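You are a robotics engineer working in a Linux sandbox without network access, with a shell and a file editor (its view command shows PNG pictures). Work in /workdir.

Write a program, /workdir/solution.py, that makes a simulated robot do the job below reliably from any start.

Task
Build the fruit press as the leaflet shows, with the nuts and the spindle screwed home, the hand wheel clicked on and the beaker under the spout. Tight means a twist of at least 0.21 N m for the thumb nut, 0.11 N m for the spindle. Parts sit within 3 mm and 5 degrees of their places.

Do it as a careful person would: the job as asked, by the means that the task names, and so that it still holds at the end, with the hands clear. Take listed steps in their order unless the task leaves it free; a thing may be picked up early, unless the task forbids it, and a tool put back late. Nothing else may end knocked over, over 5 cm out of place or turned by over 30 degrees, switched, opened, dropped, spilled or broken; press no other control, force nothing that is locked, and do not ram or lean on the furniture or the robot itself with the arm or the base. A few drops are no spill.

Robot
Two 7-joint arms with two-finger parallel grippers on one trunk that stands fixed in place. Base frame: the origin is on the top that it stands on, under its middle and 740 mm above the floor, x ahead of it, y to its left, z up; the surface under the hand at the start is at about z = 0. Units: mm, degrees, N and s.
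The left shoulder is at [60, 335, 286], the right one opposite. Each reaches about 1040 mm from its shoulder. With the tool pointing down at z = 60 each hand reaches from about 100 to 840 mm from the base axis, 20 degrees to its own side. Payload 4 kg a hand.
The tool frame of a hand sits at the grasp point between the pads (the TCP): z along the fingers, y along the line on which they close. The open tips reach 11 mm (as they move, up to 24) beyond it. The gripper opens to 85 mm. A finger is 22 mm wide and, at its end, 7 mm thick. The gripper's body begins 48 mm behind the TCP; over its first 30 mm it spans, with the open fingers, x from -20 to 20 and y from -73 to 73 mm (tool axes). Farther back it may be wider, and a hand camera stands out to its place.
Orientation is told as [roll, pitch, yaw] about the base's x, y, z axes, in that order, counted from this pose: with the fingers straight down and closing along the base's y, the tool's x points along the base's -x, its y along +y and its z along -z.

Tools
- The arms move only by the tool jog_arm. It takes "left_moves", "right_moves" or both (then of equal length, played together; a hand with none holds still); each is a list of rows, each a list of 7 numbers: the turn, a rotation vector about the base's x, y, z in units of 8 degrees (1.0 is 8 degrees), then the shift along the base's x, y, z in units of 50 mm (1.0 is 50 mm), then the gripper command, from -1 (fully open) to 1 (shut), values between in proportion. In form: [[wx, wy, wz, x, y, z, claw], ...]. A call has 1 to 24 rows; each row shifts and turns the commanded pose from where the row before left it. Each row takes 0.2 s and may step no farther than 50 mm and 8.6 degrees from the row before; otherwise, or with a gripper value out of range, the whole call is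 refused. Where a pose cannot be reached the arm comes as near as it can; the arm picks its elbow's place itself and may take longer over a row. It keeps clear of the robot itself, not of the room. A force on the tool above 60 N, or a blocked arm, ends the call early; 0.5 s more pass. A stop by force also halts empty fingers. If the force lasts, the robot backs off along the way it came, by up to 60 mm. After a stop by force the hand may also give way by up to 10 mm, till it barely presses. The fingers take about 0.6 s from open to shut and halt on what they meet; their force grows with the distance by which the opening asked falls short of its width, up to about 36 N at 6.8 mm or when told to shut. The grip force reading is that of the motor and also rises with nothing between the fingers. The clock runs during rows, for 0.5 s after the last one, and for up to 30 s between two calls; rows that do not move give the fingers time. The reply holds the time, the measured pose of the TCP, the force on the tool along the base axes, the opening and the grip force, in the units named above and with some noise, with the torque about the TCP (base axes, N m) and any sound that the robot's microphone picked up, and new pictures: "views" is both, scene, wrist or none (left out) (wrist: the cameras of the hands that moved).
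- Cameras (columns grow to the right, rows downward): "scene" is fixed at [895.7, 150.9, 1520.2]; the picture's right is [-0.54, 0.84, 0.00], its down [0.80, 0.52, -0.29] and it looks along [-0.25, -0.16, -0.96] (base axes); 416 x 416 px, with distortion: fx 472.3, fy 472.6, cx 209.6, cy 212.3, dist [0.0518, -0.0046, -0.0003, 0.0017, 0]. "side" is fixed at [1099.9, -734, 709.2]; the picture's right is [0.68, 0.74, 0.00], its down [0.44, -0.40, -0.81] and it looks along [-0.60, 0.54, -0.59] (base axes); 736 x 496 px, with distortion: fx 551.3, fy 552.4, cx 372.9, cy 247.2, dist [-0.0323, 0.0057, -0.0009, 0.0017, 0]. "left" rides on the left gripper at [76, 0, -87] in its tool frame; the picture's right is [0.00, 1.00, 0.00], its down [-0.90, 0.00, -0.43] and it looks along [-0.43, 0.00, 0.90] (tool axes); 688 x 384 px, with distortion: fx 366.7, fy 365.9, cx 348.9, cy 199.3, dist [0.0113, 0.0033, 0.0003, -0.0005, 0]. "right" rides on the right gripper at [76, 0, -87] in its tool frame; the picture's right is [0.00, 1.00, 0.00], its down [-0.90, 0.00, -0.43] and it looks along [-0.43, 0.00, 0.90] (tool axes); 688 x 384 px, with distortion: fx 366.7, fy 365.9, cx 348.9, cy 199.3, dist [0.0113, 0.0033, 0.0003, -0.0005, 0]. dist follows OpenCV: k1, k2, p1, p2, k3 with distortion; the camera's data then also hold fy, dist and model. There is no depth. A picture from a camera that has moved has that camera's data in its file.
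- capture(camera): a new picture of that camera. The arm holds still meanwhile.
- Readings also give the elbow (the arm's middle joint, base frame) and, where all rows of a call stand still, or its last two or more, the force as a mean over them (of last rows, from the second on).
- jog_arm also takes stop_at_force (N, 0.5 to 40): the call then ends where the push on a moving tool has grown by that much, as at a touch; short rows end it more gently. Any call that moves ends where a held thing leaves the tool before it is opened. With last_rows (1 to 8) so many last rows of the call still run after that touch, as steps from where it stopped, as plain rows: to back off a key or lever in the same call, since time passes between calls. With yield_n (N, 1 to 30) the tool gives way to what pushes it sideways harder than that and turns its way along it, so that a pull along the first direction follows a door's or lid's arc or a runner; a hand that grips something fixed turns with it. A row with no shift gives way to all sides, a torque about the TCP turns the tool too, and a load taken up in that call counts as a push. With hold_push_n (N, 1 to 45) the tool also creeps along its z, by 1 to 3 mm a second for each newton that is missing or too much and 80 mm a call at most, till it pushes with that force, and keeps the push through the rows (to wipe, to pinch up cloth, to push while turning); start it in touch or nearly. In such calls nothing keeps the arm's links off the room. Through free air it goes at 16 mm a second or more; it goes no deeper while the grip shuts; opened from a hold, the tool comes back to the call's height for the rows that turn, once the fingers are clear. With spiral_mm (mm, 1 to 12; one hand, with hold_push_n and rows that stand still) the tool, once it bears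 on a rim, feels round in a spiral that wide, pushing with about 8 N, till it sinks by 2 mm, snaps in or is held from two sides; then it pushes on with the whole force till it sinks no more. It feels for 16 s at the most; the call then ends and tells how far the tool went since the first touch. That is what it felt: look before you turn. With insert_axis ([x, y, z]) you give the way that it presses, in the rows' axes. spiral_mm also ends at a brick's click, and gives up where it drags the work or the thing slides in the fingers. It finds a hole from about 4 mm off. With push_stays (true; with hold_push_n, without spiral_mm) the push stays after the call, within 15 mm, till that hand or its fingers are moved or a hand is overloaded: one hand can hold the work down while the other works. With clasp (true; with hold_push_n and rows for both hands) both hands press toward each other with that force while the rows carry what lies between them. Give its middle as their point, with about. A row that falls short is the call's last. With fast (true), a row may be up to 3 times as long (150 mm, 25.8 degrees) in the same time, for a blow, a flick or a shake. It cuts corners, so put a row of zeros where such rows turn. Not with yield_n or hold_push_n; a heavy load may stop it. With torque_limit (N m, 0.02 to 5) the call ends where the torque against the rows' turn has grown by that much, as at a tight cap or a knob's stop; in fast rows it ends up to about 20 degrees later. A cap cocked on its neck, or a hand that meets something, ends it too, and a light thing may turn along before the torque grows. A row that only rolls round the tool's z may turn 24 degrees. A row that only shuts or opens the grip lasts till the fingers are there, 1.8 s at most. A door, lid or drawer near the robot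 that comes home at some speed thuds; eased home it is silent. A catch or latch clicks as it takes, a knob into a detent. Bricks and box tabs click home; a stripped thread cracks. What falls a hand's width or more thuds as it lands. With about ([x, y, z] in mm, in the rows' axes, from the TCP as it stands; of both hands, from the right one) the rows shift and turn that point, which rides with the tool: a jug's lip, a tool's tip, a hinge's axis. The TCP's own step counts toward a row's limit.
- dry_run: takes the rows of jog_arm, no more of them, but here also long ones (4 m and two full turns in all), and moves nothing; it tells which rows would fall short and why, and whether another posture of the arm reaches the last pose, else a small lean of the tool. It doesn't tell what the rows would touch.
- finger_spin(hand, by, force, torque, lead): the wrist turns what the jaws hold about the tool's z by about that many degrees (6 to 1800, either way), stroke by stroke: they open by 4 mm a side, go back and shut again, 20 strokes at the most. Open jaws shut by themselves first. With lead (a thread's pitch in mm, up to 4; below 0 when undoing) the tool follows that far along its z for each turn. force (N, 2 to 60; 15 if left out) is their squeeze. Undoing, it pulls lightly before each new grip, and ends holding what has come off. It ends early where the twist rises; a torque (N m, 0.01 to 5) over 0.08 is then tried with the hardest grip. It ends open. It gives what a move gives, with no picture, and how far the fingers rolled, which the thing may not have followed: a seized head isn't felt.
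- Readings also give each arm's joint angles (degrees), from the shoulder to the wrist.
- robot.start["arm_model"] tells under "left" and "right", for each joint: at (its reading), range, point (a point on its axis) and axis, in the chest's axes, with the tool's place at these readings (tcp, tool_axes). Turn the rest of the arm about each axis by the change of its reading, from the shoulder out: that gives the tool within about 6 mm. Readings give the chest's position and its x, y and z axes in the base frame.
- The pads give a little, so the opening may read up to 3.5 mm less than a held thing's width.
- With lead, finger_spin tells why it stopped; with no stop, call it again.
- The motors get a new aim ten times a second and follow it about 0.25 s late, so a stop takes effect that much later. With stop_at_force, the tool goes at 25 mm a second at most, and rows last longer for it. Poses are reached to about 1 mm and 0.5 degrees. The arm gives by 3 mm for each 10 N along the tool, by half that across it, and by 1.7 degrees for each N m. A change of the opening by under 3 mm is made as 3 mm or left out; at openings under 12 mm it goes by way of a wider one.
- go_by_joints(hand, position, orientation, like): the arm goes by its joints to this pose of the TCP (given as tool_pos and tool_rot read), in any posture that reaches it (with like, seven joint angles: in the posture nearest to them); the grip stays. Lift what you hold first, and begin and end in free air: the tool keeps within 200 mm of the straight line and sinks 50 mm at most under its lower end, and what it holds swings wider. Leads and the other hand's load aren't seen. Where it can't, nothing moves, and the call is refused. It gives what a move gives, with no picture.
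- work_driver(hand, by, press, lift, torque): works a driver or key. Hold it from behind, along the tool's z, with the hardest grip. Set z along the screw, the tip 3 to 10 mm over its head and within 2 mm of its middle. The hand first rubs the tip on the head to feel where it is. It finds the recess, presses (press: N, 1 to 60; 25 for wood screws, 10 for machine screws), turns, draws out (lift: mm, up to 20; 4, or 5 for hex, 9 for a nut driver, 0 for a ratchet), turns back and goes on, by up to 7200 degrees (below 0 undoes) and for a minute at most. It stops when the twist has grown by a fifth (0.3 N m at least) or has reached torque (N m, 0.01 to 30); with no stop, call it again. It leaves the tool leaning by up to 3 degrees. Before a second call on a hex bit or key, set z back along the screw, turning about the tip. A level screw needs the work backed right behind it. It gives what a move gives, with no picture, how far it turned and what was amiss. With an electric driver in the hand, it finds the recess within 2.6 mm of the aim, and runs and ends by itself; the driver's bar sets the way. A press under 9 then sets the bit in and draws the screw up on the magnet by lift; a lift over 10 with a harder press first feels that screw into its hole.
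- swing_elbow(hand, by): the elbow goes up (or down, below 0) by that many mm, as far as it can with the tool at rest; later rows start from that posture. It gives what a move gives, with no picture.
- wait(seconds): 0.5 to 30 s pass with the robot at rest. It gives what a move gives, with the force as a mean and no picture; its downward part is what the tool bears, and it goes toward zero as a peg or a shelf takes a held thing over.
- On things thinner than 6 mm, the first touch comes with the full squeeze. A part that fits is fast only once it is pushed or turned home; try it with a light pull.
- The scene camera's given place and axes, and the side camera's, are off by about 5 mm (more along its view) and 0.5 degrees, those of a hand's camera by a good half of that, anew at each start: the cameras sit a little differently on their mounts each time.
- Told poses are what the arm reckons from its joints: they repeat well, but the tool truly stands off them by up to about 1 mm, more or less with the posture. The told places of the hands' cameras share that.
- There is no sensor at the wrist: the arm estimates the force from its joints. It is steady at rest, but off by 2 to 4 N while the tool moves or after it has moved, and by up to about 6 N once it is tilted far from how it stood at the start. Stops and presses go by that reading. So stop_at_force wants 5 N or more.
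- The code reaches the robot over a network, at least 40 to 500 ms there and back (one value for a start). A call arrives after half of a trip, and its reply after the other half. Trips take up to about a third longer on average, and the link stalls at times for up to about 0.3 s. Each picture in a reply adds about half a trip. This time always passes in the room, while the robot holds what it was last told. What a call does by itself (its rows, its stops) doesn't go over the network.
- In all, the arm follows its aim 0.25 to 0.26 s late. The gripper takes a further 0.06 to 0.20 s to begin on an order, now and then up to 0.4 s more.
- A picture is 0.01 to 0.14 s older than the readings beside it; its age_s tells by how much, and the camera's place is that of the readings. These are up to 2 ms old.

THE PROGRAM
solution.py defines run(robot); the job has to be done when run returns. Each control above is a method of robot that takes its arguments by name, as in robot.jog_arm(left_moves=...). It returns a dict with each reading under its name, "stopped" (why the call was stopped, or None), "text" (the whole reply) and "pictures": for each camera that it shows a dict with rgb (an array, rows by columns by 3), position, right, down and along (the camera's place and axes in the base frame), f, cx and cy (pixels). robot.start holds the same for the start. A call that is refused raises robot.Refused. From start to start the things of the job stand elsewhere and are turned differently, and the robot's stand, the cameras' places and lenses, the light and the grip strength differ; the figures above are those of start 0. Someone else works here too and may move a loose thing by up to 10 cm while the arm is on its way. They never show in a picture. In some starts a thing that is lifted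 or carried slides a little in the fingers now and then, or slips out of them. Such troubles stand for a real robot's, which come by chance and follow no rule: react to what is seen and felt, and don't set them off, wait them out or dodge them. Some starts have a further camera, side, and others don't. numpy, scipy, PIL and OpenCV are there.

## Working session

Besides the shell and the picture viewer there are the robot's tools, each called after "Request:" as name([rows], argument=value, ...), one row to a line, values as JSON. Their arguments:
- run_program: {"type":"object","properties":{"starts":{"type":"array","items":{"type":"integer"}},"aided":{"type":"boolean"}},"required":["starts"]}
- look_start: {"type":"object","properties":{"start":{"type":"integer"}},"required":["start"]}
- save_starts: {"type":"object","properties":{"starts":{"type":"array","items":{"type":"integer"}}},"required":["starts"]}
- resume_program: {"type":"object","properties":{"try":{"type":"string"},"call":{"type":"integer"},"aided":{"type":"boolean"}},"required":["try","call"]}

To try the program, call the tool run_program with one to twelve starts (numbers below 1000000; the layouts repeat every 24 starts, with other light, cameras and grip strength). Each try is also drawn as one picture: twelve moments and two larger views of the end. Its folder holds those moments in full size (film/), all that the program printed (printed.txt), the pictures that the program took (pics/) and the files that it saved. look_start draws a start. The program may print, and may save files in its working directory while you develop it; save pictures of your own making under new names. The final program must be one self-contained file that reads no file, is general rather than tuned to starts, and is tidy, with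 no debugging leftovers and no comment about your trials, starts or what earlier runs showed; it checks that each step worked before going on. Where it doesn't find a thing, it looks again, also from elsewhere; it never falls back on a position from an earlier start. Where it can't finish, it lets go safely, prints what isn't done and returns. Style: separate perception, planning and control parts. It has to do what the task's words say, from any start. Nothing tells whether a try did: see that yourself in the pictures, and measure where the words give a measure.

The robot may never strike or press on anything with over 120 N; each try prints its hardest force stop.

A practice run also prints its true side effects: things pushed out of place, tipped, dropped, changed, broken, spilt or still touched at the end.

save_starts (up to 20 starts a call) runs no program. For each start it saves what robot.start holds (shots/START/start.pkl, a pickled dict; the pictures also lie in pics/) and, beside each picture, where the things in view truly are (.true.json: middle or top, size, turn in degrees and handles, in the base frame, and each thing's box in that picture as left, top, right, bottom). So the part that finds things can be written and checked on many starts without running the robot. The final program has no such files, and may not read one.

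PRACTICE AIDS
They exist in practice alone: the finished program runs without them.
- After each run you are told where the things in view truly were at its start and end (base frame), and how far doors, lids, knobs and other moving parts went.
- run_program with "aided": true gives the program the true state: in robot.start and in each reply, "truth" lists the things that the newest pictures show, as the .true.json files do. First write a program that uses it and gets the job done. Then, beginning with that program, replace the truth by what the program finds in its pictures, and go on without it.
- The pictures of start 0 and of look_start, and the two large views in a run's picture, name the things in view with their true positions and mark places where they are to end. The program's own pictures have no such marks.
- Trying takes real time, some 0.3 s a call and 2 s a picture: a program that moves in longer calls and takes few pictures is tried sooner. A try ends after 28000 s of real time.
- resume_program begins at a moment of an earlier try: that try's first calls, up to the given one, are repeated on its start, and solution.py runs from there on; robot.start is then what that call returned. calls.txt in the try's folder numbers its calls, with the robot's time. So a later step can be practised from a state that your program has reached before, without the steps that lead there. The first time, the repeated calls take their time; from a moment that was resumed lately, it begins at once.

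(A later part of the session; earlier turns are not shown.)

```bash
cd /workdir/dev; cat src/50_control.py src/60_job.py
```

```text
# ======================================================================================
# Control: the arms' moves, grips and pictures.
# ======================================================================================

class Trouble(Exception):
    """A step did not go as it should."""


class Failure(Exception):
    """The job cannot be finished."""


class Link:
    """The robot and its latest readings."""

    def __init__(self, robot):
        self.robot = robot
        self.readings = dict(robot.start)
        self.heard = ""

    def call(self, control, **arguments):
        try:
            reply = getattr(self.robot, control)(**arguments)
        except self.robot.Refused as refusal:
            raise Trouble(f"{control} was refused: {refusal}") from refusal
        self.readings.update(reply)
        self.heard += "".join(line for line in reply["text"].splitlines() if line.startswith("heard"))
        return reply

    def view(self, camera):
        return View(self.call("capture", camera=camera)["pictures"][camera])


def eased(start, goal, pace):
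    """Poses, one to a row, on the straight way between two stances; a quick move eases in and out."""
    count = int(np.ceil(row_count(start, goal, pace) - 1e-6))
    ease = [1 / 3, 2 / 3] if pace > 10 and row_count(start, goal, 12, 3) > 1 else []
    speeds = np.array(ease + [1.0] * max(count - len(ease), 0 if ease else 1) + ease[::-1])
    return [pose_of(start + (goal - start) * share) for share in np.cumsum(speeds) / speeds.sum()]


class Arm:
    MAX_ROWS = 24
    EASY_POSTURE = [0, 15, 0, 90, 0, 75, 0]

    def __init__(self, link, side):
        self.link, self.side = link, side
        self.sign = 1 if side == "left" else -1
        self.limb = Limb(np.add(link.readings["chest position"], [60, 335 * self.sign, 0]))
        self.mount = None       # how its camera sits, once that is measured
        self.asked = 85.0
        self.load = None        # the held part, posed in the tool's frame
        self.aim = self.yaw = None
        self.take_bearings()
        self.parking = pose_of(np.r_[self.limb.shoulder[:2] + [330, 250 * self.sign], 380, 0, 0, 0])

    def reading(self, name):
        return np.array(self.link.readings[f"{self.side}_{name}"], float)

    @property
    def tool(self):
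        pose = shift(*self.reading("tool_pos"))
        pose[:3, :3] = Rotation.from_euler("xyz", self.reading("tool_rot"), degrees=True).as_matrix()
        return pose @ turn(y=180)

    @property
    def stance(self):
        return self.stance_of(self.aim)

    @property
    def opening(self):
        return float(self.reading("grip_width"))

    def stance_of(self, tool):
        """The stance of a pose near the present one."""
        return self.limb.stance(tool, self.yaw)

    def take_bearings(self):
        """Reads off where the tool is and how far the wrist is wound up."""
        self.aim = self.tool
        self.yaw = bearing(self.aim[:3, 3] - self.limb.shoulder) - self.sign * self.reading("joint angles")[6]

    def jog(self, steps, **options):
        """Sends shifts and turns as rows. Returns why the arm was stopped, or None."""
        rows = [[*(rotation / 8 * min(1, 8.55 / max(norm(rotation), 1e-9))),
                 *(offset / 50 * min(1, 49.8 / max(norm(offset), 1e-9))), 1 - 2 * self.asked / 85]
                for offset, rotation in steps]
        return self.link.call("jog_arm", **{f"{self.side}_moves": np.round(rows, 5).tolist()}, **options)["stopped"]

    def hold(self, rows=1, **options):
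        return self.jog([(np.zeros(3), np.zeros(3))] * rows, **options)

    def follow(self, poses, **options):
        """Goes through poses, one to a row. Returns why the arm was stopped, or None.

        Part of what the arm misses a pose by is chance, so the next move makes up for only part of it.
        """
        for first in range(0, len(poses), self.MAX_ROWS):
            chain = [self.aim] + poses[first:first + self.MAX_ROWS]
            stopped = self.jog([step_between(a, b) for a, b in zip(chain, chain[1:])], **options)
            reached = np.argmin([row_count(self.limb.stance(pose), self.limb.stance(self.tool), 45)
                                 for pose in chain]) if stopped else len(chain) - 1
            for pose in chain[:reached + 1]:
                self.yaw = self.stance_of(pose)[5]
            self.aim = self.tool if stopped else chain[-1]
            if stopped:
                return stopped
        miss = norm(self.aim[:3, 3] - self.tool[:3, 3])
        self.aim = blend(self.aim, self.tool, 0.55 + 0.45 * ramp(miss, 1.2, 4))
        return None

    def sail(self, stances, pace=45.0):
        """Goes through free air, straight from each stance to the next."""
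        legs = list(zip([self.stance] + stances, stances))
        poses = []
        for start, goal in [leg for leg in legs if row_count(*leg, 2, 1) > 1] or legs[-1:]:
            poses += poses[-1:] + eased(start, goal, pace)
        stopped = self.follow(poses)
        if stopped:
            raise Trouble(f"the {self.side} arm was stopped: {stopped}")
        offset, rotation = step_between(self.tool, poses[-1])
        if norm(offset) > 10 or norm(rotation) > 5:
            self.limb.shunned.append(poses[-1])
            self.aim = self.tool
            raise Trouble(f"the {self.side} arm does not get to where it is sent")

    def move(self, tool, pace=45.0):
        self.sail([self.stance_of(tool)], pace)

    def rise(self, height, pace=45.0):
        self.move(shift(z=height) @ self.aim, pace)

    def settle(self, tool, tolerance=0.7):
        """Makes up for what the last move missed a pose by."""
        for allowed in (tolerance, 1.5 * tolerance, 2.5 * tolerance):
            if norm(self.tool[:2, 3] - tool[:2, 3]) > allowed:
                self.move(tool)
        if norm(self.tool[:3, 3] - tool[:3, 3]) > 5:
            raise Trouble(f"the {self.side} arm does not get to where it is sent")

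    def feel(self, tool, force, pace):
        """Goes slowly toward a pose until it is there or pushes with a force. Returns whether it does push."""
        stopped = self.follow(eased(self.stance, self.stance_of(tool), pace), stop_at_force=force)
        if stopped and "force" not in stopped:
            raise Trouble(f"the {self.side} arm was stopped: {stopped}")
        return bool(stopped)

    def grope(self, reach, force):
        """Feels round for a hole under the held part."""
        self.hold(2, hold_push_n=force, spiral_mm=reach, insert_axis=list(DOWN))
        self.aim = shift(z=-0.6 * max(self.reading("contact_force")[2], 0)) @ self.tool

    def spin(self, angle, pitch, torque=None):
        """Turns what is between the jaws. Returns how far the fingers rolled, and whether the twist rose."""
        options = {"torque": torque} if torque else {"force": 40}
        reply = self.link.call("finger_spin", hand=self.side, by=angle, lead=pitch * np.sign(angle), **options)
        self.take_bearings()
        self.asked = self.opening
        return abs(reply.get("fingers rolled", 0.0)), bool(reply["stopped"])

    def unwind(self):
        """Goes back to an easy posture if the joints have wound up toward their stops."""
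        joints = np.abs(self.reading("joint angles"))
        if joints[[0, 2, 4]].max() > 130 or joints[6] > 170:
            self.follow(eased(self.stance, self.limb.raised(self.stance, 400), 45))
            orientation = Rotation.from_matrix((self.parking @ turn(y=180))[:3, :3]).as_euler("xyz", degrees=True)
            self.link.call("go_by_joints", hand=self.side, position=self.parking[:3, 3].tolist(),
                           orientation=orientation.tolist(), like=self.EASY_POSTURE)
            self.take_bearings()

    def travel(self, tool, obstacles):
        """Goes to a pose by a route that keeps clear of the obstacles."""
        if not self.load:
            self.unwind()
        route = plan_route(self.limb, self.stance, self.limb.stance(tool), obstacles,
                           max(self.opening, self.asked), self.load)
        if route is None:
            self.limb.shunned.append(tool)
            raise Trouble(f"the {self.side} arm has no free route")
        self.sail(route, 25 if self.load else 45)

    def grip(self, opening):
        self.asked = float(np.clip(opening, 0, 85))
        self.hold()

    def look(self):
        self.hold(views="wrist")
        hand = Thing("hand", hand_shape(round(self.opening)), self.tool)
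        return View(self.link.readings["pictures"][self.side], self.mount, hand)
# ======================================================================================
# The job: looking, handling, and the leaflet's steps in their order.
# ======================================================================================

class Lookout:
    """Takes the cameras to where they are needed. One arm at a time is out over the table."""

    def __init__(self, link, arms, scene):
        self.link, self.arms, self.scene = link, arms, scene
        self.active = None

    def arms_for(self, point):
        """Both arms, first the one that is better placed to look at a point."""
        return sorted(self.arms, key=lambda arm: norm(arm.limb.shoulder[:2] - point[:2]) + 200 * (arm.mount is None))

    def use(self, arm):
        if self.active not in (None, arm):
            self.active.travel(self.active.parking, obstacles_in(self.scene))
        self.active = arm

    def view_from(self, arms, target, distance, camera_bearing, obliquity):
        """A picture of a point, taken by the first of some arms that can, in a list; none if none can."""
        for arm in arms:
            tool = plan_view(arm.limb, np.array(target), distance, camera_bearing, obstacles_in(self.scene), 85, obliquity)
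            if tool is not None:
                self.use(arm)
                arm.travel(tool, obstacles_in(self.scene))
                arm.asked = 85
                return [arm.look()]
        return []

    def begin(self):
        """Takes both hands out of the way, and finds the press and the leaflet."""
        views = [View(picture) for camera, picture in self.link.readings["pictures"].items() if camera in ("scene", "side")]
        for arm in self.arms:
            arm.sail([arm.limb.raised(arm.stance, 400)])
            arm.travel(arm.parking, obstacles_in(self.scene))
        views.append(self.link.view("scene"))
        self.scene.find(views[-1:], self.scene.base)
        for place in ([550, y, 0] for y in (0, 300, -300, 600, -600)):
            if self.scene.base.lost:
                self.scene.find(self.view_from(self.arms_for(place), place, 560, 0, 0), self.scene.base)
        if self.scene.base.lost:
            raise Failure("the base of the press is not to be found")
        self.scene.find_leaflet(views)

    def calibrate(self, arm):
        """Measures how an arm's camera sits, by looking at one thing from all sides."""
        if arm.mount is not None:
            return
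        scene, base = self.scene, self.scene.base
        hoops = [hoop for hoop in scene.known() if "hoop" in hoop.name and not (hoop.host or hoop.fallen)]
        thing = min([base] + hoops, key=lambda thing: abs(norm((thing.middle - arm.limb.shoulder)[:2]) - 450)
                    - 80 * (thing is base))
        target = moved(thing.pose, [0, 0, min(thing.shape.middle[2], PLATE_TOP)])
        distance, outward = 330 if thing is base else 230, bearing(target - arm.limb.shoulder)
        views = [view for side, scale, obliquity in ((0, 1.5, 0), (45, 1, 25), (135, 1, 25), (-135, 1, 25), (-45, 1, 25))
                 for view in self.view_from([arm], target, distance * scale, outward + side, obliquity)]
        found = calibrate(views, thing, scene.known(thing))
        if found is None:
            scene.lose(thing)
            raise Trouble(f"the {thing.name} is not where it was")
        arm.mount = found[0]
        scene.shove(thing, found[1] @ inverse(thing.pose))

    def survey(self):
        """Looks over the table round the press, from more and more places, for the things that stand on it."""
        scene, views = self.scene, []
        for x, y, side in ((50, -280, 0), (50, 280, 0), (150, 0, 0), (-60, 380, 90), (-60, -380, -90), (-120, 0, 0)):
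            target = moved(scene.base.pose, [x, y, 0])
            views += self.view_from(self.arms_for(target), target, 560, heading(scene.base.pose) + side, 0)
            if len(views) >= 2:
                scene.check(views)
                for thing in scene.lost_standing():
                    scene.find(views, thing)
                if not scene.lost_standing():
                    return

    def tour(self, place):
        """Pictures of a place from four sides."""
        arm, points = self.arms_for(place)[0], obstacles_in(self.scene).points
        self.calibrate(arm)
        tallest = points[norm(points[:, :2] - place[:2], axis=1) < 70, 2].max(initial=50)
        target = np.r_[place[:2], 0.6 * tallest]
        return [view for side in (-140, -60, 60, 140)
                for view in self.view_from([arm], target, 400, bearing(target - arm.limb.shoulder) + side, 30)]

    def seek(self, thing, place):
        """Looks round a place for a lost thing, and for whatever it may have knocked over."""
        scene, views = self.scene, self.tour(place)
        if len(views) < 2:
            return
        scene.hunt(views, thing, place)
        if not thing.lost and norm(thing.middle[:2] - place[:2]) > 90:
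            scene.lose(thing)
            place = thing.middle
            views = self.tour(place)
            scene.hunt(views, thing, place)
        for other in scene.check(views, thing) + scene.check_staves(views, thing):
            scene.hunt(views, other, other.middle)

    def search(self, thing):
        """Looks for a lost thing where it was; if that has been done in vain, all over the table."""
        if thing.sought:
            self.survey()
            for place in search_places(self.scene.ground, thing.middle):
                if thing.lost:
                    self.seek(thing, place)
            if thing.lost:
                raise Failure(f"the {thing.name} is not to be found")
        elif self.scene.colours[thing.name]:
            self.seek(thing, thing.middle)
        else:
            self.survey()
        thing.sought = True


class Handling:
    """Carries out one transfer with one arm, checking each stage."""

    def __init__(self, arm, scene, plan):
        self.arm, self.scene, self.plan = arm, scene, plan
        self.part, self.grasp, self.seat = plan.part, plan.grasp, plan.seat
        self.kind = KINDS[self.part.name]
        self.under_way = False      # from when the part is taken until it has been looked at in its seat
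        self.placed = False

    @property
    def holds(self):
        return bool(self.arm.load) and self.arm.opening > max(self.grasp.width - 4, 0.8)

    def backed_off(self, pose, distance):
        """The tool's pose at some distance from its grasp on the part at a pose."""
        stance = self.arm.limb.stance(pose @ shift(*distance * self.grasp.back) @ self.grasp.tool)
        return pose_of(self.arm.limb.raised(stance))

    def lose(self, thing):
        self.scene.lose(thing)
        raise Trouble(f"the {thing.name} is not where it should be")

    def spot(self, sway):
        """Places the part anew before it is taken."""
        view, part, scene = self.arm.look(), self.part, self.scene
        if not scene.track(view, part.host or part, sway):
            self.lose(part.host or part)
        spread = 0.7, sway, 0.3, 0.3, 0.3, bool(self.kind.period)
        if part.host and not scene.refine(view, part, centre_frame(part), spread, 0.3):
            self.lose(part)

    def approach(self):
        """Brings the open fingers to both sides of the part. Returns the pose from which they went in."""
        arm, part, grasp = self.arm, self.part, self.grasp
        part.pose = self.plan.pick
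        arm.asked = min(grasp.width + grasp.spare + 20, 85)
        arm.travel(self.backed_off(part.pose, self.kind.look), obstacles_in(self.scene))
        self.spot(5)
        offset, rotation = step_between(self.plan.pick, part.pose)
        if norm(offset) > 15 or norm(rotation) > 15:
            raise Trouble(f"the {part.name} has been moved")
        arm.asked = grasp.width + grasp.spare
        distance = depth_in_hand(part, grasp) + 11
        arm.move(self.backed_off(part.pose, distance))
        self.spot(2)
        outside, goal = self.backed_off(part.pose, distance), part.pose @ grasp.tool
        arm.settle(outside, 1.2)
        if arm.feel(goal, 9, 5) and norm((arm.tool - goal)[:3, 3]) > 3.5:
            self.back_out(outside)
        return outside

    def back_out(self, outside):
        arm = self.arm
        arm.limb.shunned.append(self.part.pose @ self.grasp.tool)
        arm.load, self.under_way = None, False
        self.scene.lose(self.part)
        arm.grip(self.grasp.width + self.grasp.spare)
        arm.move(outside, 10)
        raise Trouble(f"the {self.part.name} did not come along with the fingers")

    def fetch(self):
        """Takes the part and lifts it free."""
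        arm, part, grasp = self.arm, self.part, self.grasp
        outside, way = self.approach(), way_out(part, obstacles_in(self.scene, part))
        if part.host is self.scene.base and self.seat.thread:
            self.unscrew()
        arm.grip(0)
        print("grip", part.name, arm.opening)
        if abs(arm.opening - grasp.width) > 3.5:
            self.back_out(outside)
        arm.load = part.at(inverse(arm.tool) @ part.pose)
        arm.load.pose[1, 3] = inverse(grasp.tool)[1, 3]
        part.host, part.built, self.under_way = None, None, True
        if arm.feel(shift(*way) @ arm.aim, 20, 5):
            self.back_out(outside)

    def unscrew(self):
        """Takes the part off the thread on which it has been left."""
        height = self.arm.tool[2, 3]
        for _ in range(3):
            self.arm.spin(-1800, self.seat.pitch, 1.5 * self.seat.torque)
            if self.arm.opening < self.grasp.width + 3:
                break
        self.part.pose = shift(z=self.arm.tool[2, 3] - height) @ self.part.pose

    def sight(self, doubt):
        """Places the held part in the hand, and the thing that it is to go into."""
        arm, part, host = self.arm, self.part, self.plan.host
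        view = arm.look()
        part.pose = view.hand.pose @ arm.load.pose
        frame = view.hand.pose.copy()
        frame[:3, 3] = moved(part.pose, self.grasp.point)
        seen = any(self.scene.refine(view, part, frame, np.multiply(self.grasp.play, [scale, 1] * 2 + [scale, 1]), need)
                   for scale, need in ((doubt, 0.5), (3 * doubt, 0.35)))
        arm.load.pose = inverse(view.hand.pose) @ part.pose
        if not seen and host is self.scene.base:
            raise Trouble(f"the {part.name} is not held as it should be")
        if host and not self.scene.track(view, host, 1.5) and host is self.scene.base:
            self.lose(host)

    def insert(self):
        """Brings the held part to its seat, or to where its thread or catch begins."""
        arm, plan, seat = self.arm, self.plan, self.seat
        stop = seat.thread + 3 * seat.clicks
        allowed = min(3.5, (seat.entry - stop) * 0.6) if seat.entry else 3.5

        def tool_at(height, aside=0.0):
            return plan.target(height, aside) @ inverse(arm.load.pose)

        def short():
            return (arm.tool @ arm.load.pose)[2, 3] - plan.target(stop)[2, 3]

        for attempt in range(4):
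            arm.travel(tool_at(seat.hover, seat.aside), obstacles_in(self.scene, self.part))
            self.sight(1 + min(attempt, 1))
            arm.sail([arm.stance_of(tool_at(height, seat.aside)) for height in (seat.hover - 4, seat.entry + 5)], 25)
            if not plan.host:
                arm.feel(tool_at(-20), 7, 2.5)
                return
            if seat.aside and arm.feel(tool_at(5), 8, 4):
                arm.move(tool_at(seat.hover, seat.aside + 6), 8)
                continue
            arm.settle(tool_at(seat.entry + 5))
            touched = seat.entry > stop + 25 and arm.feel(tool_at(stop + 6), 9, 5)
            touched = arm.feel(tool_at(stop - 3), 7, 2) or touched
            print("touched", touched, round(short(), 1))
            if short() > 1.5:
                arm.feel(tool_at(stop - 9), 13, 2.5)
                print("pushed", round(short(), 1))
            if short() > allowed and attempt and seat.entry:
                arm.grope(3, 12)
                print("groped", round(short(), 1))
            if short() <= allowed:
                return
            arm.rise(max(seat.entry + 8 - stop - short(), 8), 8)
            arm.move(tool_at(seat.entry + 8, seat.aside), 8)
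        raise Trouble(f"the {seat.name} does not go into its place")

    def screw(self):
        """Screws the held part home, and then tight."""
        arm, seat = self.arm, self.seat
        needed = seat.thread / seat.pitch * 360
        arm.load, self.part.pose = None, self.plan.target(seat.thread)
        turned, jams = 0.0, 0
        while turned < needed + 1500 and jams < 3:
            rolled, risen = arm.spin(1800 if turned else 480, seat.pitch, 0.3)
            turned += max(rolled, 1)
            if risen and turned > needed - 600:
                arm.spin(40, seat.pitch, seat.torque)
                return
            jams += risen
            if turned < 600:
                centred = self.plan.target(seat.thread - turned / 360 * seat.pitch) @ self.grasp.tool
                arm.sail([np.r_[centred[:3, 3], 0, 0, arm.stance[5]]], 5)
        raise Trouble(f"the {seat.name} does not screw home")

    def click(self):
        """Presses the held part on until its catch is heard to take, or it withstands a light pull."""
        arm = self.arm
        arm.link.heard = ""
        for force in (30, 38):
            arm.feel(shift(z=-0.8 * force) @ arm.tool, force, 3)
            arm.aim = shift(z=-0.6 * max(arm.reading("contact_force")[2], 0)) @ arm.tool
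            arm.move(arm.tool, 5)
            if "snap" in arm.link.heard or "click" in arm.link.heard:
                return
        if not arm.feel(shift(z=14) @ arm.aim, 9, 1):
            raise Trouble(f"the {self.seat.name} does not click on")

    def release(self):
        """Opens the fingers and draws them back."""
        arm = self.arm
        arm.load = None
        arm.grip(self.grasp.width + self.grasp.spare)
        arm.move(self.backed_off(arm.aim @ inverse(self.grasp.tool), max(self.seat.entry, 35)), 15)

    def confirm(self):
        """Looks whether the part sits in its seat. One that has been laid down has to be looked for anew."""
        part, seat, scene = self.part, self.seat, self.scene
        home = self.plan.target()
        part.pose, part.host, part.lift, self.under_way = home, self.plan.host, seat.hover, False
        if part.fallen:
            scene.lose(part)
            return
        self.arm.move(self.backed_off(home, max(self.kind.look, seat.entry)))
        spread = 2, 2, 2, 1.5, 1.5, 1.5 * bool(self.kind.period)
        seen = scene.refine(self.arm.look(), part, centre_frame(part), spread, 0.45)
        offset, rotation = step_between(*(pose @ shift(*part.shape.middle) for pose in (home, part.pose)))
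        print("seated", part.name, seen, offset.round(1), rotation.round(1))
        if not (seen or seat.thread or seat.clicks) or norm(offset * [1, 1, 0.6]) > 4 or norm(rotation) > 4.5:
            self.lose(part)
        part.pose = home
        if part.host is scene.base:
            part.built = scene.open_steps()[0]

    def deliver(self):
        """Puts the held part into its seat, unless it is there already, and lets go of it."""
        self.under_way = True
        if not self.placed:
            self.insert()
            if self.seat.thread:
                self.screw()
            if self.seat.clicks:
                self.click()
            self.placed = True
        self.release()
        self.confirm()

    def abandon(self):
        """Lets go of a part that is no longer in hand, or lowers one that is until it rests."""
        arm = self.arm
        if self.holds:
            arm.feel(shift(z=-arm.aim[2, 3]) @ arm.aim, 7, 5)
        if arm.load:
            self.part.pose = arm.tool @ arm.load.pose
        self.scene.lose(self.part)
        self.under_way = False
        self.release()


class Job:
    ACTIONS = 24    # that one step of the leaflet may take

    def __init__(self, robot):
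        link = Link(robot)
        self.scene = Scene()
        self.arms = {arm.limb: arm for arm in (Arm(link, "left"), Arm(link, "right"))}
        self.lookout = Lookout(link, list(self.arms.values()), self.scene)
        self.handling = None

    @property
    def busy(self):
        return bool(self.handling) and self.handling.under_way

    def transfer(self):
        plan = Strategy(self.scene, self.arms).next_transfer()
        if plan is None:
            name = self.scene.open_steps()[0].name
            for part in [part for part in self.scene.parts() if part.name == name and not part.built][:1]:
                self.scene.lose(part.host or part)
            raise Trouble(f"no arm can take the {name} to its place")
        arm = self.arms[plan.limb]
        self.lookout.calibrate(arm)
        self.lookout.use(arm)
        print("PLAN", plan.part.name, arm.side, round(plan.cost, 2), plan.grasp.width, round(plan.grasp.cost, 2), plan.host and plan.host.name)
        self.handling = Handling(arm, self.scene, plan)
        self.handling.fetch()
        self.handling.deliver()

    def empty_hand(self):
        """After a trouble: puts down the part if it is still held, and takes it for lost if it is not."""
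        handling = self.handling
        handling.arm.hold(3)
        plan = handling.holds and Strategy(self.scene, self.arms).putting_down(handling.plan)
        if plan:
            self.handling = Handling(handling.arm, self.scene, plan)
        if plan or handling.placed:
            self.handling.deliver()
        else:
            handling.abandon()

    def advance(self):
        """Does the one thing that is most pressing."""
        if self.busy:
            self.empty_hand()
        elif self.scene.missing():
            self.lookout.search(self.scene.missing())
        else:
            self.transfer()

    def build(self):
        self.lookout.begin()
        actions = Counter()
        while self.scene.open_steps():
            step = self.scene.open_steps()[0]
            actions[step] += 1
            if actions[step] > self.ACTIONS:
                raise Failure(f"the {step.name} could not be put in its place")
            try:
                self.advance()
            except Trouble as trouble:
                print(f"Trying again, as {trouble}.")

    def leave(self):
        """Ends with both hands empty and clear of everything."""
        for attempt in range(5):
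            try:
                if self.busy and attempt < 2:
                    self.empty_hand()
                if self.busy:
                    self.handling.abandon()
                self.lookout.use(None)
                return
            except Trouble as trouble:
                print(f"Trying again, as {trouble}.")

    def run(self):
        try:
            self.build()
        except (Failure, Trouble) as reason:
            print(f"Giving up, as {reason}.")
        self.leave()
        undone = [seat.name for seat in self.scene.open_steps()]
        print("Not fitted: " + ", ".join(undone) + "." if undone else "The press is built.")


def run(robot):
    Job(robot).run()
```

```bash
cd /workdir/dev; sed -n 1,400p src/30_perception.py
```

```text
# ======================================================================================
# Perception: things are found by their colours and then placed exactly by their edges.
# ======================================================================================

class View:
    """A picture, freed of distortion, and the pose of its camera (x right, y down, z along)."""

    def __init__(self, picture, mount=None, hand=None):
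        self.lens = np.array([[picture["f"], 0, picture["cx"]],
                              [0, picture.get("fy", picture["f"]), picture["cy"]], [0, 0, 1.0]])
        rgb = np.asarray(picture["rgb"], np.float32)
        size = rgb.shape[1], rgb.shape[0]
        distortion = np.array(picture.get("dist", np.zeros(5)), float)
        maps = cv2.initUndistortRectifyMap(self.lens, distortion, None, self.lens, size, cv2.CV_32FC1)
        self.rgb = cv2.remap(rgb, *maps, cv2.INTER_CUBIC, borderMode=cv2.BORDER_REPLICATE).clip(0, 255)
        axes = np.array([picture["right"], picture["down"], picture["along"]], float).T
        self.told = shift(*picture["position"])
        self.told[:3, :3] = Rotation.from_matrix(axes).as_matrix()
        self.pose = self.told if mount is None else self.told @ mount
        self.doubt = 2.0 if mount is None else 0.0      # about the camera's height
        self.hand = hand

    def project(self, points):
        local = moved(inverse(self.pose), points)
        return (local / np.maximum(local[:, 2:], 1.0) @ self.lens.T)[:, :2]

    def rays(self, pixels):
        local = np.c_[pixels, np.ones(len(pixels))] @ inverse(self.lens).T
        return unit(local) @ self.pose[:3, :3].T

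    def shows(self, points, border=3):
        pixels = self.project(points)
        ahead = (points - self.pose[:3, 3]) @ self.pose[:3, 2] > 20
        limit = np.array(self.rgb.shape[1::-1]) - 1 - border
        return ahead & (pixels >= border).all(1) & (pixels <= limit).all(1)

    def cast(self, things, pixels):
        """For each pixel: the distance to the first surface, its normal and its material."""
        origin, directions = self.pose[:3, 3], self.rays(pixels)
        depth = origin[2] / np.maximum(-directions[:, 2], 1e-3)
        normal = np.tile([0.0, 0.0, 1.0], (len(pixels), 1))
        material = np.full(len(pixels), "table", object)
        for thing in list(things) + ([self.hand] if self.hand else []):
            eye, local = moved(inverse(thing.pose), origin), directions @ thing.pose[:3, :3]
            for solid in thing.shape.solids:
                toward = solid.middle - eye
                near = np.flatnonzero(toward @ toward - (local @ toward) ** 2 < solid.radius ** 2)
                if len(near) and solid.material != "camera":
                    distance, facing = solid.cast(eye, local[near])
                    first = distance < depth[near]
                    hit = near[first]
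                    depth[hit], material[hit] = distance[first], solid.material
                    normal[hit] = facing[first] @ thing.pose[:3, :3].T
        return depth, normal, material


# How red, warm, rich in colour, dark and unlike the bluish table each material looks.
LOOKS = {"table": (0, 0, 0, 0, 0), "hand": (0, 0, 0, 0, 0), "steel": (0, 0, 0, 0, 0.6),
         "black": (0, 0, 0, 0.4, 0.6), "red": (1, 0, 0, 0, 0.6), "enamel": (1, 0, 0, 0, 0.6),
         "pale": (0, 1, 0, 0, 0.6), "paper": (0, 1, 0, 0, 0.6),
         "wood": (0, 1, 1, 0, 0.6), "brass": (0, 1, 1, 0, 0.6)}


def looks_of(materials):
    return np.array([LOOKS[material] for material in materials], float).reshape(-1, 5)


def traits(rgb):
    """The looks of some colours."""
    red, green, blue = np.moveaxis(rgb + 6, -1, 0)
    rosy, sunny = (red - green) / (red + green), (green - blue) / (green + blue)
    redness = ramp(rosy - 0.45 * sunny, 0.06, 0.22)
    warmth, richness = ramp(rosy + sunny, -0.03, 0.12), ramp(sunny, 0.12, 0.45)
    return np.stack([redness, warmth * (1 - redness), richness * (1 - redness),
                     -np.log(red + green + blue), ramp(rosy, -0.09, 0.07)], -1)


def sample(image, pixels):
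    pixels = pixels.astype(np.float32)
    return cv2.remap(image, pixels[..., 0], pixels[..., 1], cv2.INTER_LINEAR,
                     borderMode=cv2.BORDER_REPLICATE)


class Outline:
    """The edges of some things that a view should show, and the picture's edges across them."""

    STEP = 0.5

    def __init__(self, view, things, others, reach):
        self.view = view
        self._choose(things, list(things) + list(others))
        self.offsets = np.arange(-reach, reach + 0.1, self.STEP)
        self.peaks = self.fine = np.zeros((0, len(self.offsets)))
        if len(self.points):
            self._measure(reach)

    def _choose(self, things, scene):
        view = self.view
        points = np.vstack([moved(t.pose, t.shape.edges[0]) for t in things])
        spans = np.vstack([t.shape.edges[1] @ t.pose[:3, :3].T * t.shape.edges[2][:, None] for t in things])
        inside = view.shows(points)
        points, spans = points[inside], spans[inside]
        pixels = view.project(points)
        run = view.project(points + spans) - pixels
        across = unit(run) @ [[0, 1], [-1, 0]]
        (depth_a, normal_a, side_a), (depth_b, normal_b, side_b) = (
            view.cast(scene, pixels + offset * across) for offset in (-0.03, 0.03))
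        visible = np.abs(np.minimum(depth_a, depth_b) - norm(points - view.pose[:3, 3], axis=1)) < 1.5
        sharp = (np.abs(depth_a - depth_b) > 4) | ((normal_a * normal_b).sum(1) < 0.8)
        keep = np.flatnonzero(visible & ((side_a != side_b) | sharp & (side_a != "enamel")))
        for offset in (-3, 3):
            keep = keep[view.cast(scene, pixels[keep] + offset * across[keep])[2] != "hand"]
        self.points, self.pixels, self.across = points[keep], pixels[keep], across[keep]
        self.contrast = looks_of(side_b[keep]) - looks_of(side_a[keep])
        self.weights = np.minimum(norm(run[keep], axis=1) / 3, 1.5)
        self.weights *= np.where(self.contrast.any(1), 1.0, 0.5)
        self.contrast[self.contrast[:, 1] == 0, 2] = 0      # in the shade, pale wood looks rich too

    def _measure(self, reach):
        offsets = np.arange(-reach - 2, reach + 2.1, self.STEP)
        line = self.pixels[:, None] + offsets[:, None] * self.across[:, None]
        along = (self.across @ [[0, 1], [-1, 0]])[:, None]
        colours = np.mean([sample(self.view.rgb, line + side * along) for side in (-1, 0, 1)], axis=0)
        slope = norm(colours[:, 5:-1] - colours[:, 1:-5], axis=2)
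        before, here, after = slope[:, :-2], slope[:, 1:-1], slope[:, 2:]
        change = traits(colours[:, 8:]) - traits(colours[:, :-8])
        size = (self.contrast ** 2).sum(1)[:, None]
        agreement = np.einsum("nsk,nk->ns", change, self.contrast) / np.maximum(size, 1)
        agreement = np.where(size > 0, np.interp(agreement, [-0.1, 0.0, 0.3], [0.0, 0.25, 1.0]), 1.0)
        glare = ramp(np.maximum(colours[:, 8:, 1], colours[:, :-8, 1]), 235, 250)
        agreement = np.maximum(agreement, 0.8 * glare)
        self.peaks = np.where((here >= before) & (here > after), ramp(here, 7, 35) * agreement, 0.0)
        bend = np.minimum(before - 2 * here + after, -1e-6)
        self.fine = self.offsets + self.STEP * np.clip((before - after) / (2 * bend), -0.5, 0.5)

    def rates(self, frame):
        """Pixels across each edge for each mm and degree that the things move in a frame."""
        camera = self.view.pose
        local = moved(inverse(camera), self.points)
        flat = self.across * np.diag(self.view.lens)[:2] / local[:, 2:]
        pull = np.c_[flat, -(flat * local[:, :2]).sum(1) / local[:, 2]] @ camera[:3, :3].T
        twist = np.radians(np.cross(self.points - frame[:3, 3], pull))
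        return np.c_[pull @ frame[:3, :3], twist @ frame[:3, :3]]

    def score(self, shifts, blur):
        """How well the picture backs the edges under each column of shifts."""
        backing = self.peaks.copy()
        for lag in range(1, int(2.5 * blur / self.STEP) + 1):
            faded = self.peaks * np.exp(-0.5 * (lag * self.STEP / blur) ** 2)
            backing[:, lag:] = np.maximum(backing[:, lag:], faded[:, :-lag])
            backing[:, :-lag] = np.maximum(backing[:, :-lag], faded[:, lag:])
        backing[:, [0, -1]] = 0
        columns = np.clip((shifts - self.offsets[0]) / self.STEP + 0.5, 0, len(self.offsets) - 1)
        return self.weights @ np.take_along_axis(backing, columns.astype(int), axis=1)

    def matches(self, shifts, blur):
        """Where the picture's edge lies across each edge, and how far that is to be trusted."""
        backing = self.peaks * np.exp(-0.5 * ((self.fine - shifts[:, None]) / blur) ** 2)
        best = np.arange(len(backing)), backing.argmax(1)
        return self.fine[best], backing[best] * self.weights


@dataclass
class Fit:
    motion: np.ndarray      # takes the expected poses to the found ones
    support: float          # the share of the expected edges that the pictures show
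    extent: float           # how much edge was to be seen

    @property
    def weight(self):
        """How much more edge speaks for the fit than against it."""
        return (self.support - 0.4) * self.extent


def fit(views, things, others, frame, spread):
    """Moves things together, about a frame and within a spread of its six freedoms, onto their edges."""
    spread = np.array(spread, float)
    chance = np.random.default_rng(0)
    found = np.zeros(6)
    for scale in (1.0, 0.35, 0.0, 0.0):
        motion = frame @ nudge(found) @ inverse(frame)
        placed = carried(motion, things)
        sway = scale * (spread[:3].max() + np.radians(spread[3:].max()) * things[0].shape.radius)
        outlines = []
        for view in views:
            pixels_per_mm = view.lens[0, 0] / norm(placed[0].middle - view.pose[:3, 3])
            outlines.append(Outline(view, placed, others, int(min(4 + 2.5 * sway * pixels_per_mm, 40))))
        extent = sum(outline.weights.sum() for outline in outlines)
        if extent < 3:
            return Fit(np.eye(4), 0.0, extent)
        rates = [outline.rates(motion @ frame) * spread for outline in outlines]
        prior = found / np.maximum(spread, 1e-9)
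        step = np.zeros(6)
        for width, blur in [(1.0, 1.6), (0.4, 1.1), (0.15, 0.8)] if scale else []:
            scans = np.kron(np.eye(6)[spread > 0], np.linspace(-2.5, 2.5, 101)[:, None])
            trials = step + np.vstack([chance.normal(size=(1200, 6)) * width * 1.2, scans]) * scale
            merit = sum(o.score(r @ trials.T, blur) for o, r in zip(outlines, rates)) / extent
            step = trials[np.argmax(merit - 0.005 * ((prior + trials) ** 2).sum(1))]
        for blur in (1.2, 1.0, 0.8, 0.8):
            normal, pull, backing = np.eye(6), -prior, 0.0
            for outline, rate in zip(outlines, rates):
                offsets, trust = outline.matches(rate @ step, blur)
                normal = normal + rate.T @ (rate * trust[:, None])
                pull = pull + rate.T @ (offsets * trust)
                backing += trust.sum()
            step = np.linalg.solve(normal, pull)
        found = found + step * spread
    return Fit(frame @ nudge(found) @ inverse(frame), backing / extent, extent)


def colour_of(material):
    """The trait that tells a material from the table, or None."""
    return next((trait for trait in (0, 1, 3) if LOOKS[material][trait]), None)


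class Evidence:
    """What a view shows outside the known things: traits of colour, and edges by their direction."""

    DIRECTIONS = 8

    def __init__(self, view, known):
        self.view = view
        height, width = view.rgb.shape[:2]
        grid = np.stack(np.meshgrid(np.arange(2, width, 4), np.arange(2, height, 4)), -1)
        free = (view.cast(known, grid.reshape(-1, 2))[2] == "table").reshape(grid.shape[:2])
        free = cv2.resize(cv2.erode(free.astype(np.uint8), np.ones((2, 2))), (width, height))
        smooth = cv2.GaussianBlur(view.rgb, (0, 0), 0.8)
        seen = traits(smooth)
        dark = seen[..., 3] - np.percentile(seen[..., 3], 30)
        seen[..., 3] = ramp(dark, 0.15, 0.9) * (1 - seen[..., [0, 2]].max(2))
        self.layers = [seen[..., trait] * free for trait in range(4)]
        right, down = (cv2.Sobel(smooth, -1, *order) / 8 for order in ((1, 0), (0, 1)))
        for angle in np.arange(self.DIRECTIONS) * np.pi / self.DIRECTIONS:
            x, y = unit(view.pose[:2, :2].T @ [np.cos(angle), np.sin(angle)]).astype(np.float32)
            slope = norm(x * right + y * down, axis=2) - norm(y * right - x * down, axis=2)
            self.layers.append(cv2.dilate(ramp(slope, 4, 20), np.ones((2, 2))) * free)

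    def plan(self, layer, height, origin, cell, size):
        """A layer as a map of the level plane at some height."""
        plane = np.array([[cell, 0, origin[0]], [0, cell, origin[1]], [0, 0, height], [0, 0, 1]])
        camera = self.view.lens @ inverse(self.view.pose)[:3]
        return cv2.warpPerspective(self.layers[layer].astype(np.float32), camera @ plane, size,
                                   flags=cv2.INTER_LINEAR | cv2.WARP_INVERSE_MAP)


def colour_probes(things, chance):
    """The trait of the things' main colour, points on them that have it, and points beside them."""
    trait = colour_of(things[0].shape.solids[0].material)
    skin = np.vstack([thing.skin for thing in things])
    cover = [moved(thing.pose, solid.skin(4.0)) for thing in things for solid in thing.shape.solids
             if colour_of(solid.material) != trait]
    if cover and trait is not None:
        cover = np.vstack(cover)
        gap, nearest = cKDTree(cover[:, :2]).query(skin[:, :2])
        skin = skin[(gap > 3) | (cover[nearest, 2] < skin[:, 2] - 5)]
    angles = chance.uniform(0, 2 * np.pi, len(skin))
    beside = skin + 9 * np.c_[np.cos(angles), np.sin(angles), np.zeros(len(skin))]
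    beside = beside[cKDTree(skin[:, :2]).query(beside[:, :2])[0] > 5]
    return trait, chance.choice(skin, 80), chance.choice(beside, 40)


def edge_probes(things, chance):
    """Points on the edges that the things show from above, and the bearings across them."""
    above = View({"rgb": np.zeros((400, 400, 3)), "position": [*things[0].middle[:2], 3000], "f": 3000,
                  "cx": 200, "cy": 200, "right": [1, 0, 0], "down": [0, -1, 0], "along": [0, 0, -1]})
    outline = Outline(above, things, [], 1)
    chosen = chance.choice(len(outline.points), 100, p=outline.weights / outline.weights.sum())
    return outline.points[chosen], -bearing(outline.across[chosen].T)


def sweep(evidence, things, area, period, count):
    """The likeliest motions that shift and turn some things together within an area (x0, x1, y0, y1)."""
    cell = 2.5
    chance = np.random.default_rng(0)
    middle = things[0].middle[:2]
    trait, inside, beside = colour_probes(things, chance)
    edges, bearings = edge_probes(things, chance)
    points = np.vstack([inside, beside, edges]) - [*middle, 0]
    share = 0.0 if trait is None else 0.4
    weights = np.r_[np.full(len(inside), share / len(inside)), np.full(len(beside), -0.8 * share / len(beside)),
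                    np.full(len(edges), (1 - share) / len(edges))].astype(np.float32)
    heights = np.round(points[:, 2] / 3) * 3
    radius = norm(points[:, :2], axis=1).max()
    pad = int(radius / cell) + 2
    columns, rows = int((area[1] - area[0]) / cell), int((area[3] - area[2]) / cell)

    @lru_cache(maxsize=None)
    def plan(layer, height):
        origin = area[0] - pad * cell, area[2] - pad * cell
        return evidence.plan(layer, height, origin, cell, (columns + 2 * pad, rows + 2 * pad))

    best, best_angle = np.zeros((rows, columns), np.float32), np.zeros((rows, columns))
    for angle in np.arange(0, period, np.degrees(6 / radius)) if period else [0]:
        total = np.zeros_like(best)
        corners = np.round(spun(points[:, :2], angle) / cell).astype(int) + pad
        directions = np.round((bearings + angle) / 180 * evidence.DIRECTIONS) % evidence.DIRECTIONS
        layers = np.r_[np.full(len(inside) + len(beside), trait or 0), 4 + directions].astype(int)
        for (column, row), layer, height, weight in zip(corners, layers, heights, weights):
            total += weight * plan(layer, height)[row:row + rows, column:column + columns]
        best_angle[total > best] = angle
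        best = np.maximum(best, total)
    places = []
    while len(places) < count and best.max() > 0.15:
        row, column = np.unravel_index(best.argmax(), best.shape)
        place = shift(area[0] + column * cell, area[2] + row * cell) @ turn(z=best_angle[row, column])
        places.append((float(best[row, column]), place @ shift(*-middle)))
        cv2.circle(best, (int(column), int(row)), int(max(15, radius / 4) / cell), 0, -1)
    return places


def centre_frame(thing):
    return shift(*thing.middle) @ turn(z=heading(thing.pose))


def slide_fit(view, things, others, sway, period):
    """Fits things that stand on the table, within a few times `sway` of where they are thought to be."""
    spin = min(np.degrees(2 * sway / things[0].shape.radius), 9) if period else 0
    found = fit([view], things, others, centre_frame(things[0]), (sway, sway, view.doubt, 0, 0, spin))
    found.motion[2, 3] = 0
    return found


def search(views, things, known, area, period):
    """The best match of things that stand together somewhere in an area: its merit and the motion there."""
    best = 0.0, None
    for view in views:
        for score, motion in sweep(Evidence(view, known), things, area, period, 3):
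            if score < best[0] - 0.3:
                break
            found = slide_fit(view, carried(motion, things), known, 4, period)
            merit = (score + found.support) / 2
            if merit > best[0]:
                best = merit, found.motion @ motion
    return best


TINTS = 48, 48, 24


def tint_of(colours):
    """The cell of each colour in a table of hues and brightnesses."""
    red, green, blue = np.moveaxis(colours + 8, -1, 0)
    shares = (ramp((red - green) / (red + green), -0.2, 0.6), ramp((green - blue) / (green + blue), -0.25, 0.8),
              ramp(np.log(red + green + blue), 3.5, 6.7))
    return np.ravel_multi_index([(share * (size - 1)).round().astype(int) for share, size in zip(shares, TINTS)], TINTS)


def colours_of(view, thing, others):
    """The colours in which a view shows a thing."""
    points = thing.skin[view.shows(thing.skin)]
    pixels = view.project(points)
    depth, normal, _ = view.cast([thing] + others, pixels)
    seen = (np.abs(depth - norm(points - view.pose[:3, 3], axis=1)) < 1) & ((normal * view.rays(pixels)).sum(1) < -0.3)
    return view.rgb[pixels[seen, 1].round().astype(int), pixels[seen, 0].round().astype(int)]


def palette_of(colours):
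    """How common each tint is on a thing of some colours, in any shade and gloss."""
    chance = np.random.default_rng(0)
    colours = chance.choice(colours, 30000)
    shade, gloss = np.exp(chance.normal(-0.15, 0.35, (len(colours), 1))), chance.exponential(11, (len(colours), 1))
    counts = np.bincount(tint_of(np.minimum(colours * shade + gloss, 255)), minlength=np.prod(TINTS))
    return gaussian_filter(counts.reshape(TINTS) / len(colours), (0.8, 0.8, 1.3), mode="nearest").ravel() + 2e-6


class Clues:
    """How much each pixel of a view, at half its size, looks like a stray part and unlike what should be there."""

    def __init__(self, view, palette, known):
        self.view = view
        self.colours = cv2.GaussianBlur(view.rgb, (0, 0), 0.7)[::2, ::2]
        size = self.colours.shape[:2]
        depth, _, material = view.cast(known, 2 * np.indices(size).reshape(2, -1).T[:, ::-1])
        self.depth, material = depth.reshape(size), material.reshape(size)
        self.table = self._table_top(material == "table")
        material[(material == "table") & ~self.table] = "floor"
        tints, self.odds = tint_of(self.colours), np.zeros(size)
        for name in set(material.ravel()):
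            here = material == name
            self.odds[here] = np.log(palette[tints[here]] / palette_of(self.colours[here])[tints[here]])
        self.odds = np.clip(self.odds / 1.5, -1.2, 1)

    def _table_top(self, free):
        """The table is the one large, light and convex thing."""
        light = self.colours[..., 2]
        top = cv2.erode((free & (light > 0.55 * np.percentile(light[free], 85))).astype(np.uint8), np.ones((5, 5)))
        _, labels, stats, _ = cv2.connectedComponentsWithStats(top)
        large = (top > 0) & (stats[labels, cv2.CC_STAT_AREA] > 0.1 * top.sum())
        outline = np.argwhere(large | ~free & (self.depth > 200))[:, ::-1]
        return cv2.dilate(cv2.fillConvexPoly(0 * top, cv2.convexHull(outline), 1), np.ones((5, 5))) > 0

    def at(self, points, layer):
        """A layer's values where the view shows some points, and whether it does show them."""
        local = moved(inverse(self.view.pose), points)
        pixels = (local / np.maximum(local[..., 2:], 1.0) @ self.view.lens[1::-1].T / 2 + 0.5).astype(int)
        index = np.ravel_multi_index(np.moveaxis(pixels, -1, 0), layer.shape, mode="clip")
        shown = ((pixels > 0) & (pixels < layer.shape)).all(-1)
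        shown &= norm(local, axis=-1) < self.depth.ravel()[index] + 4
        return layer.ravel()[index] * shown, shown
```

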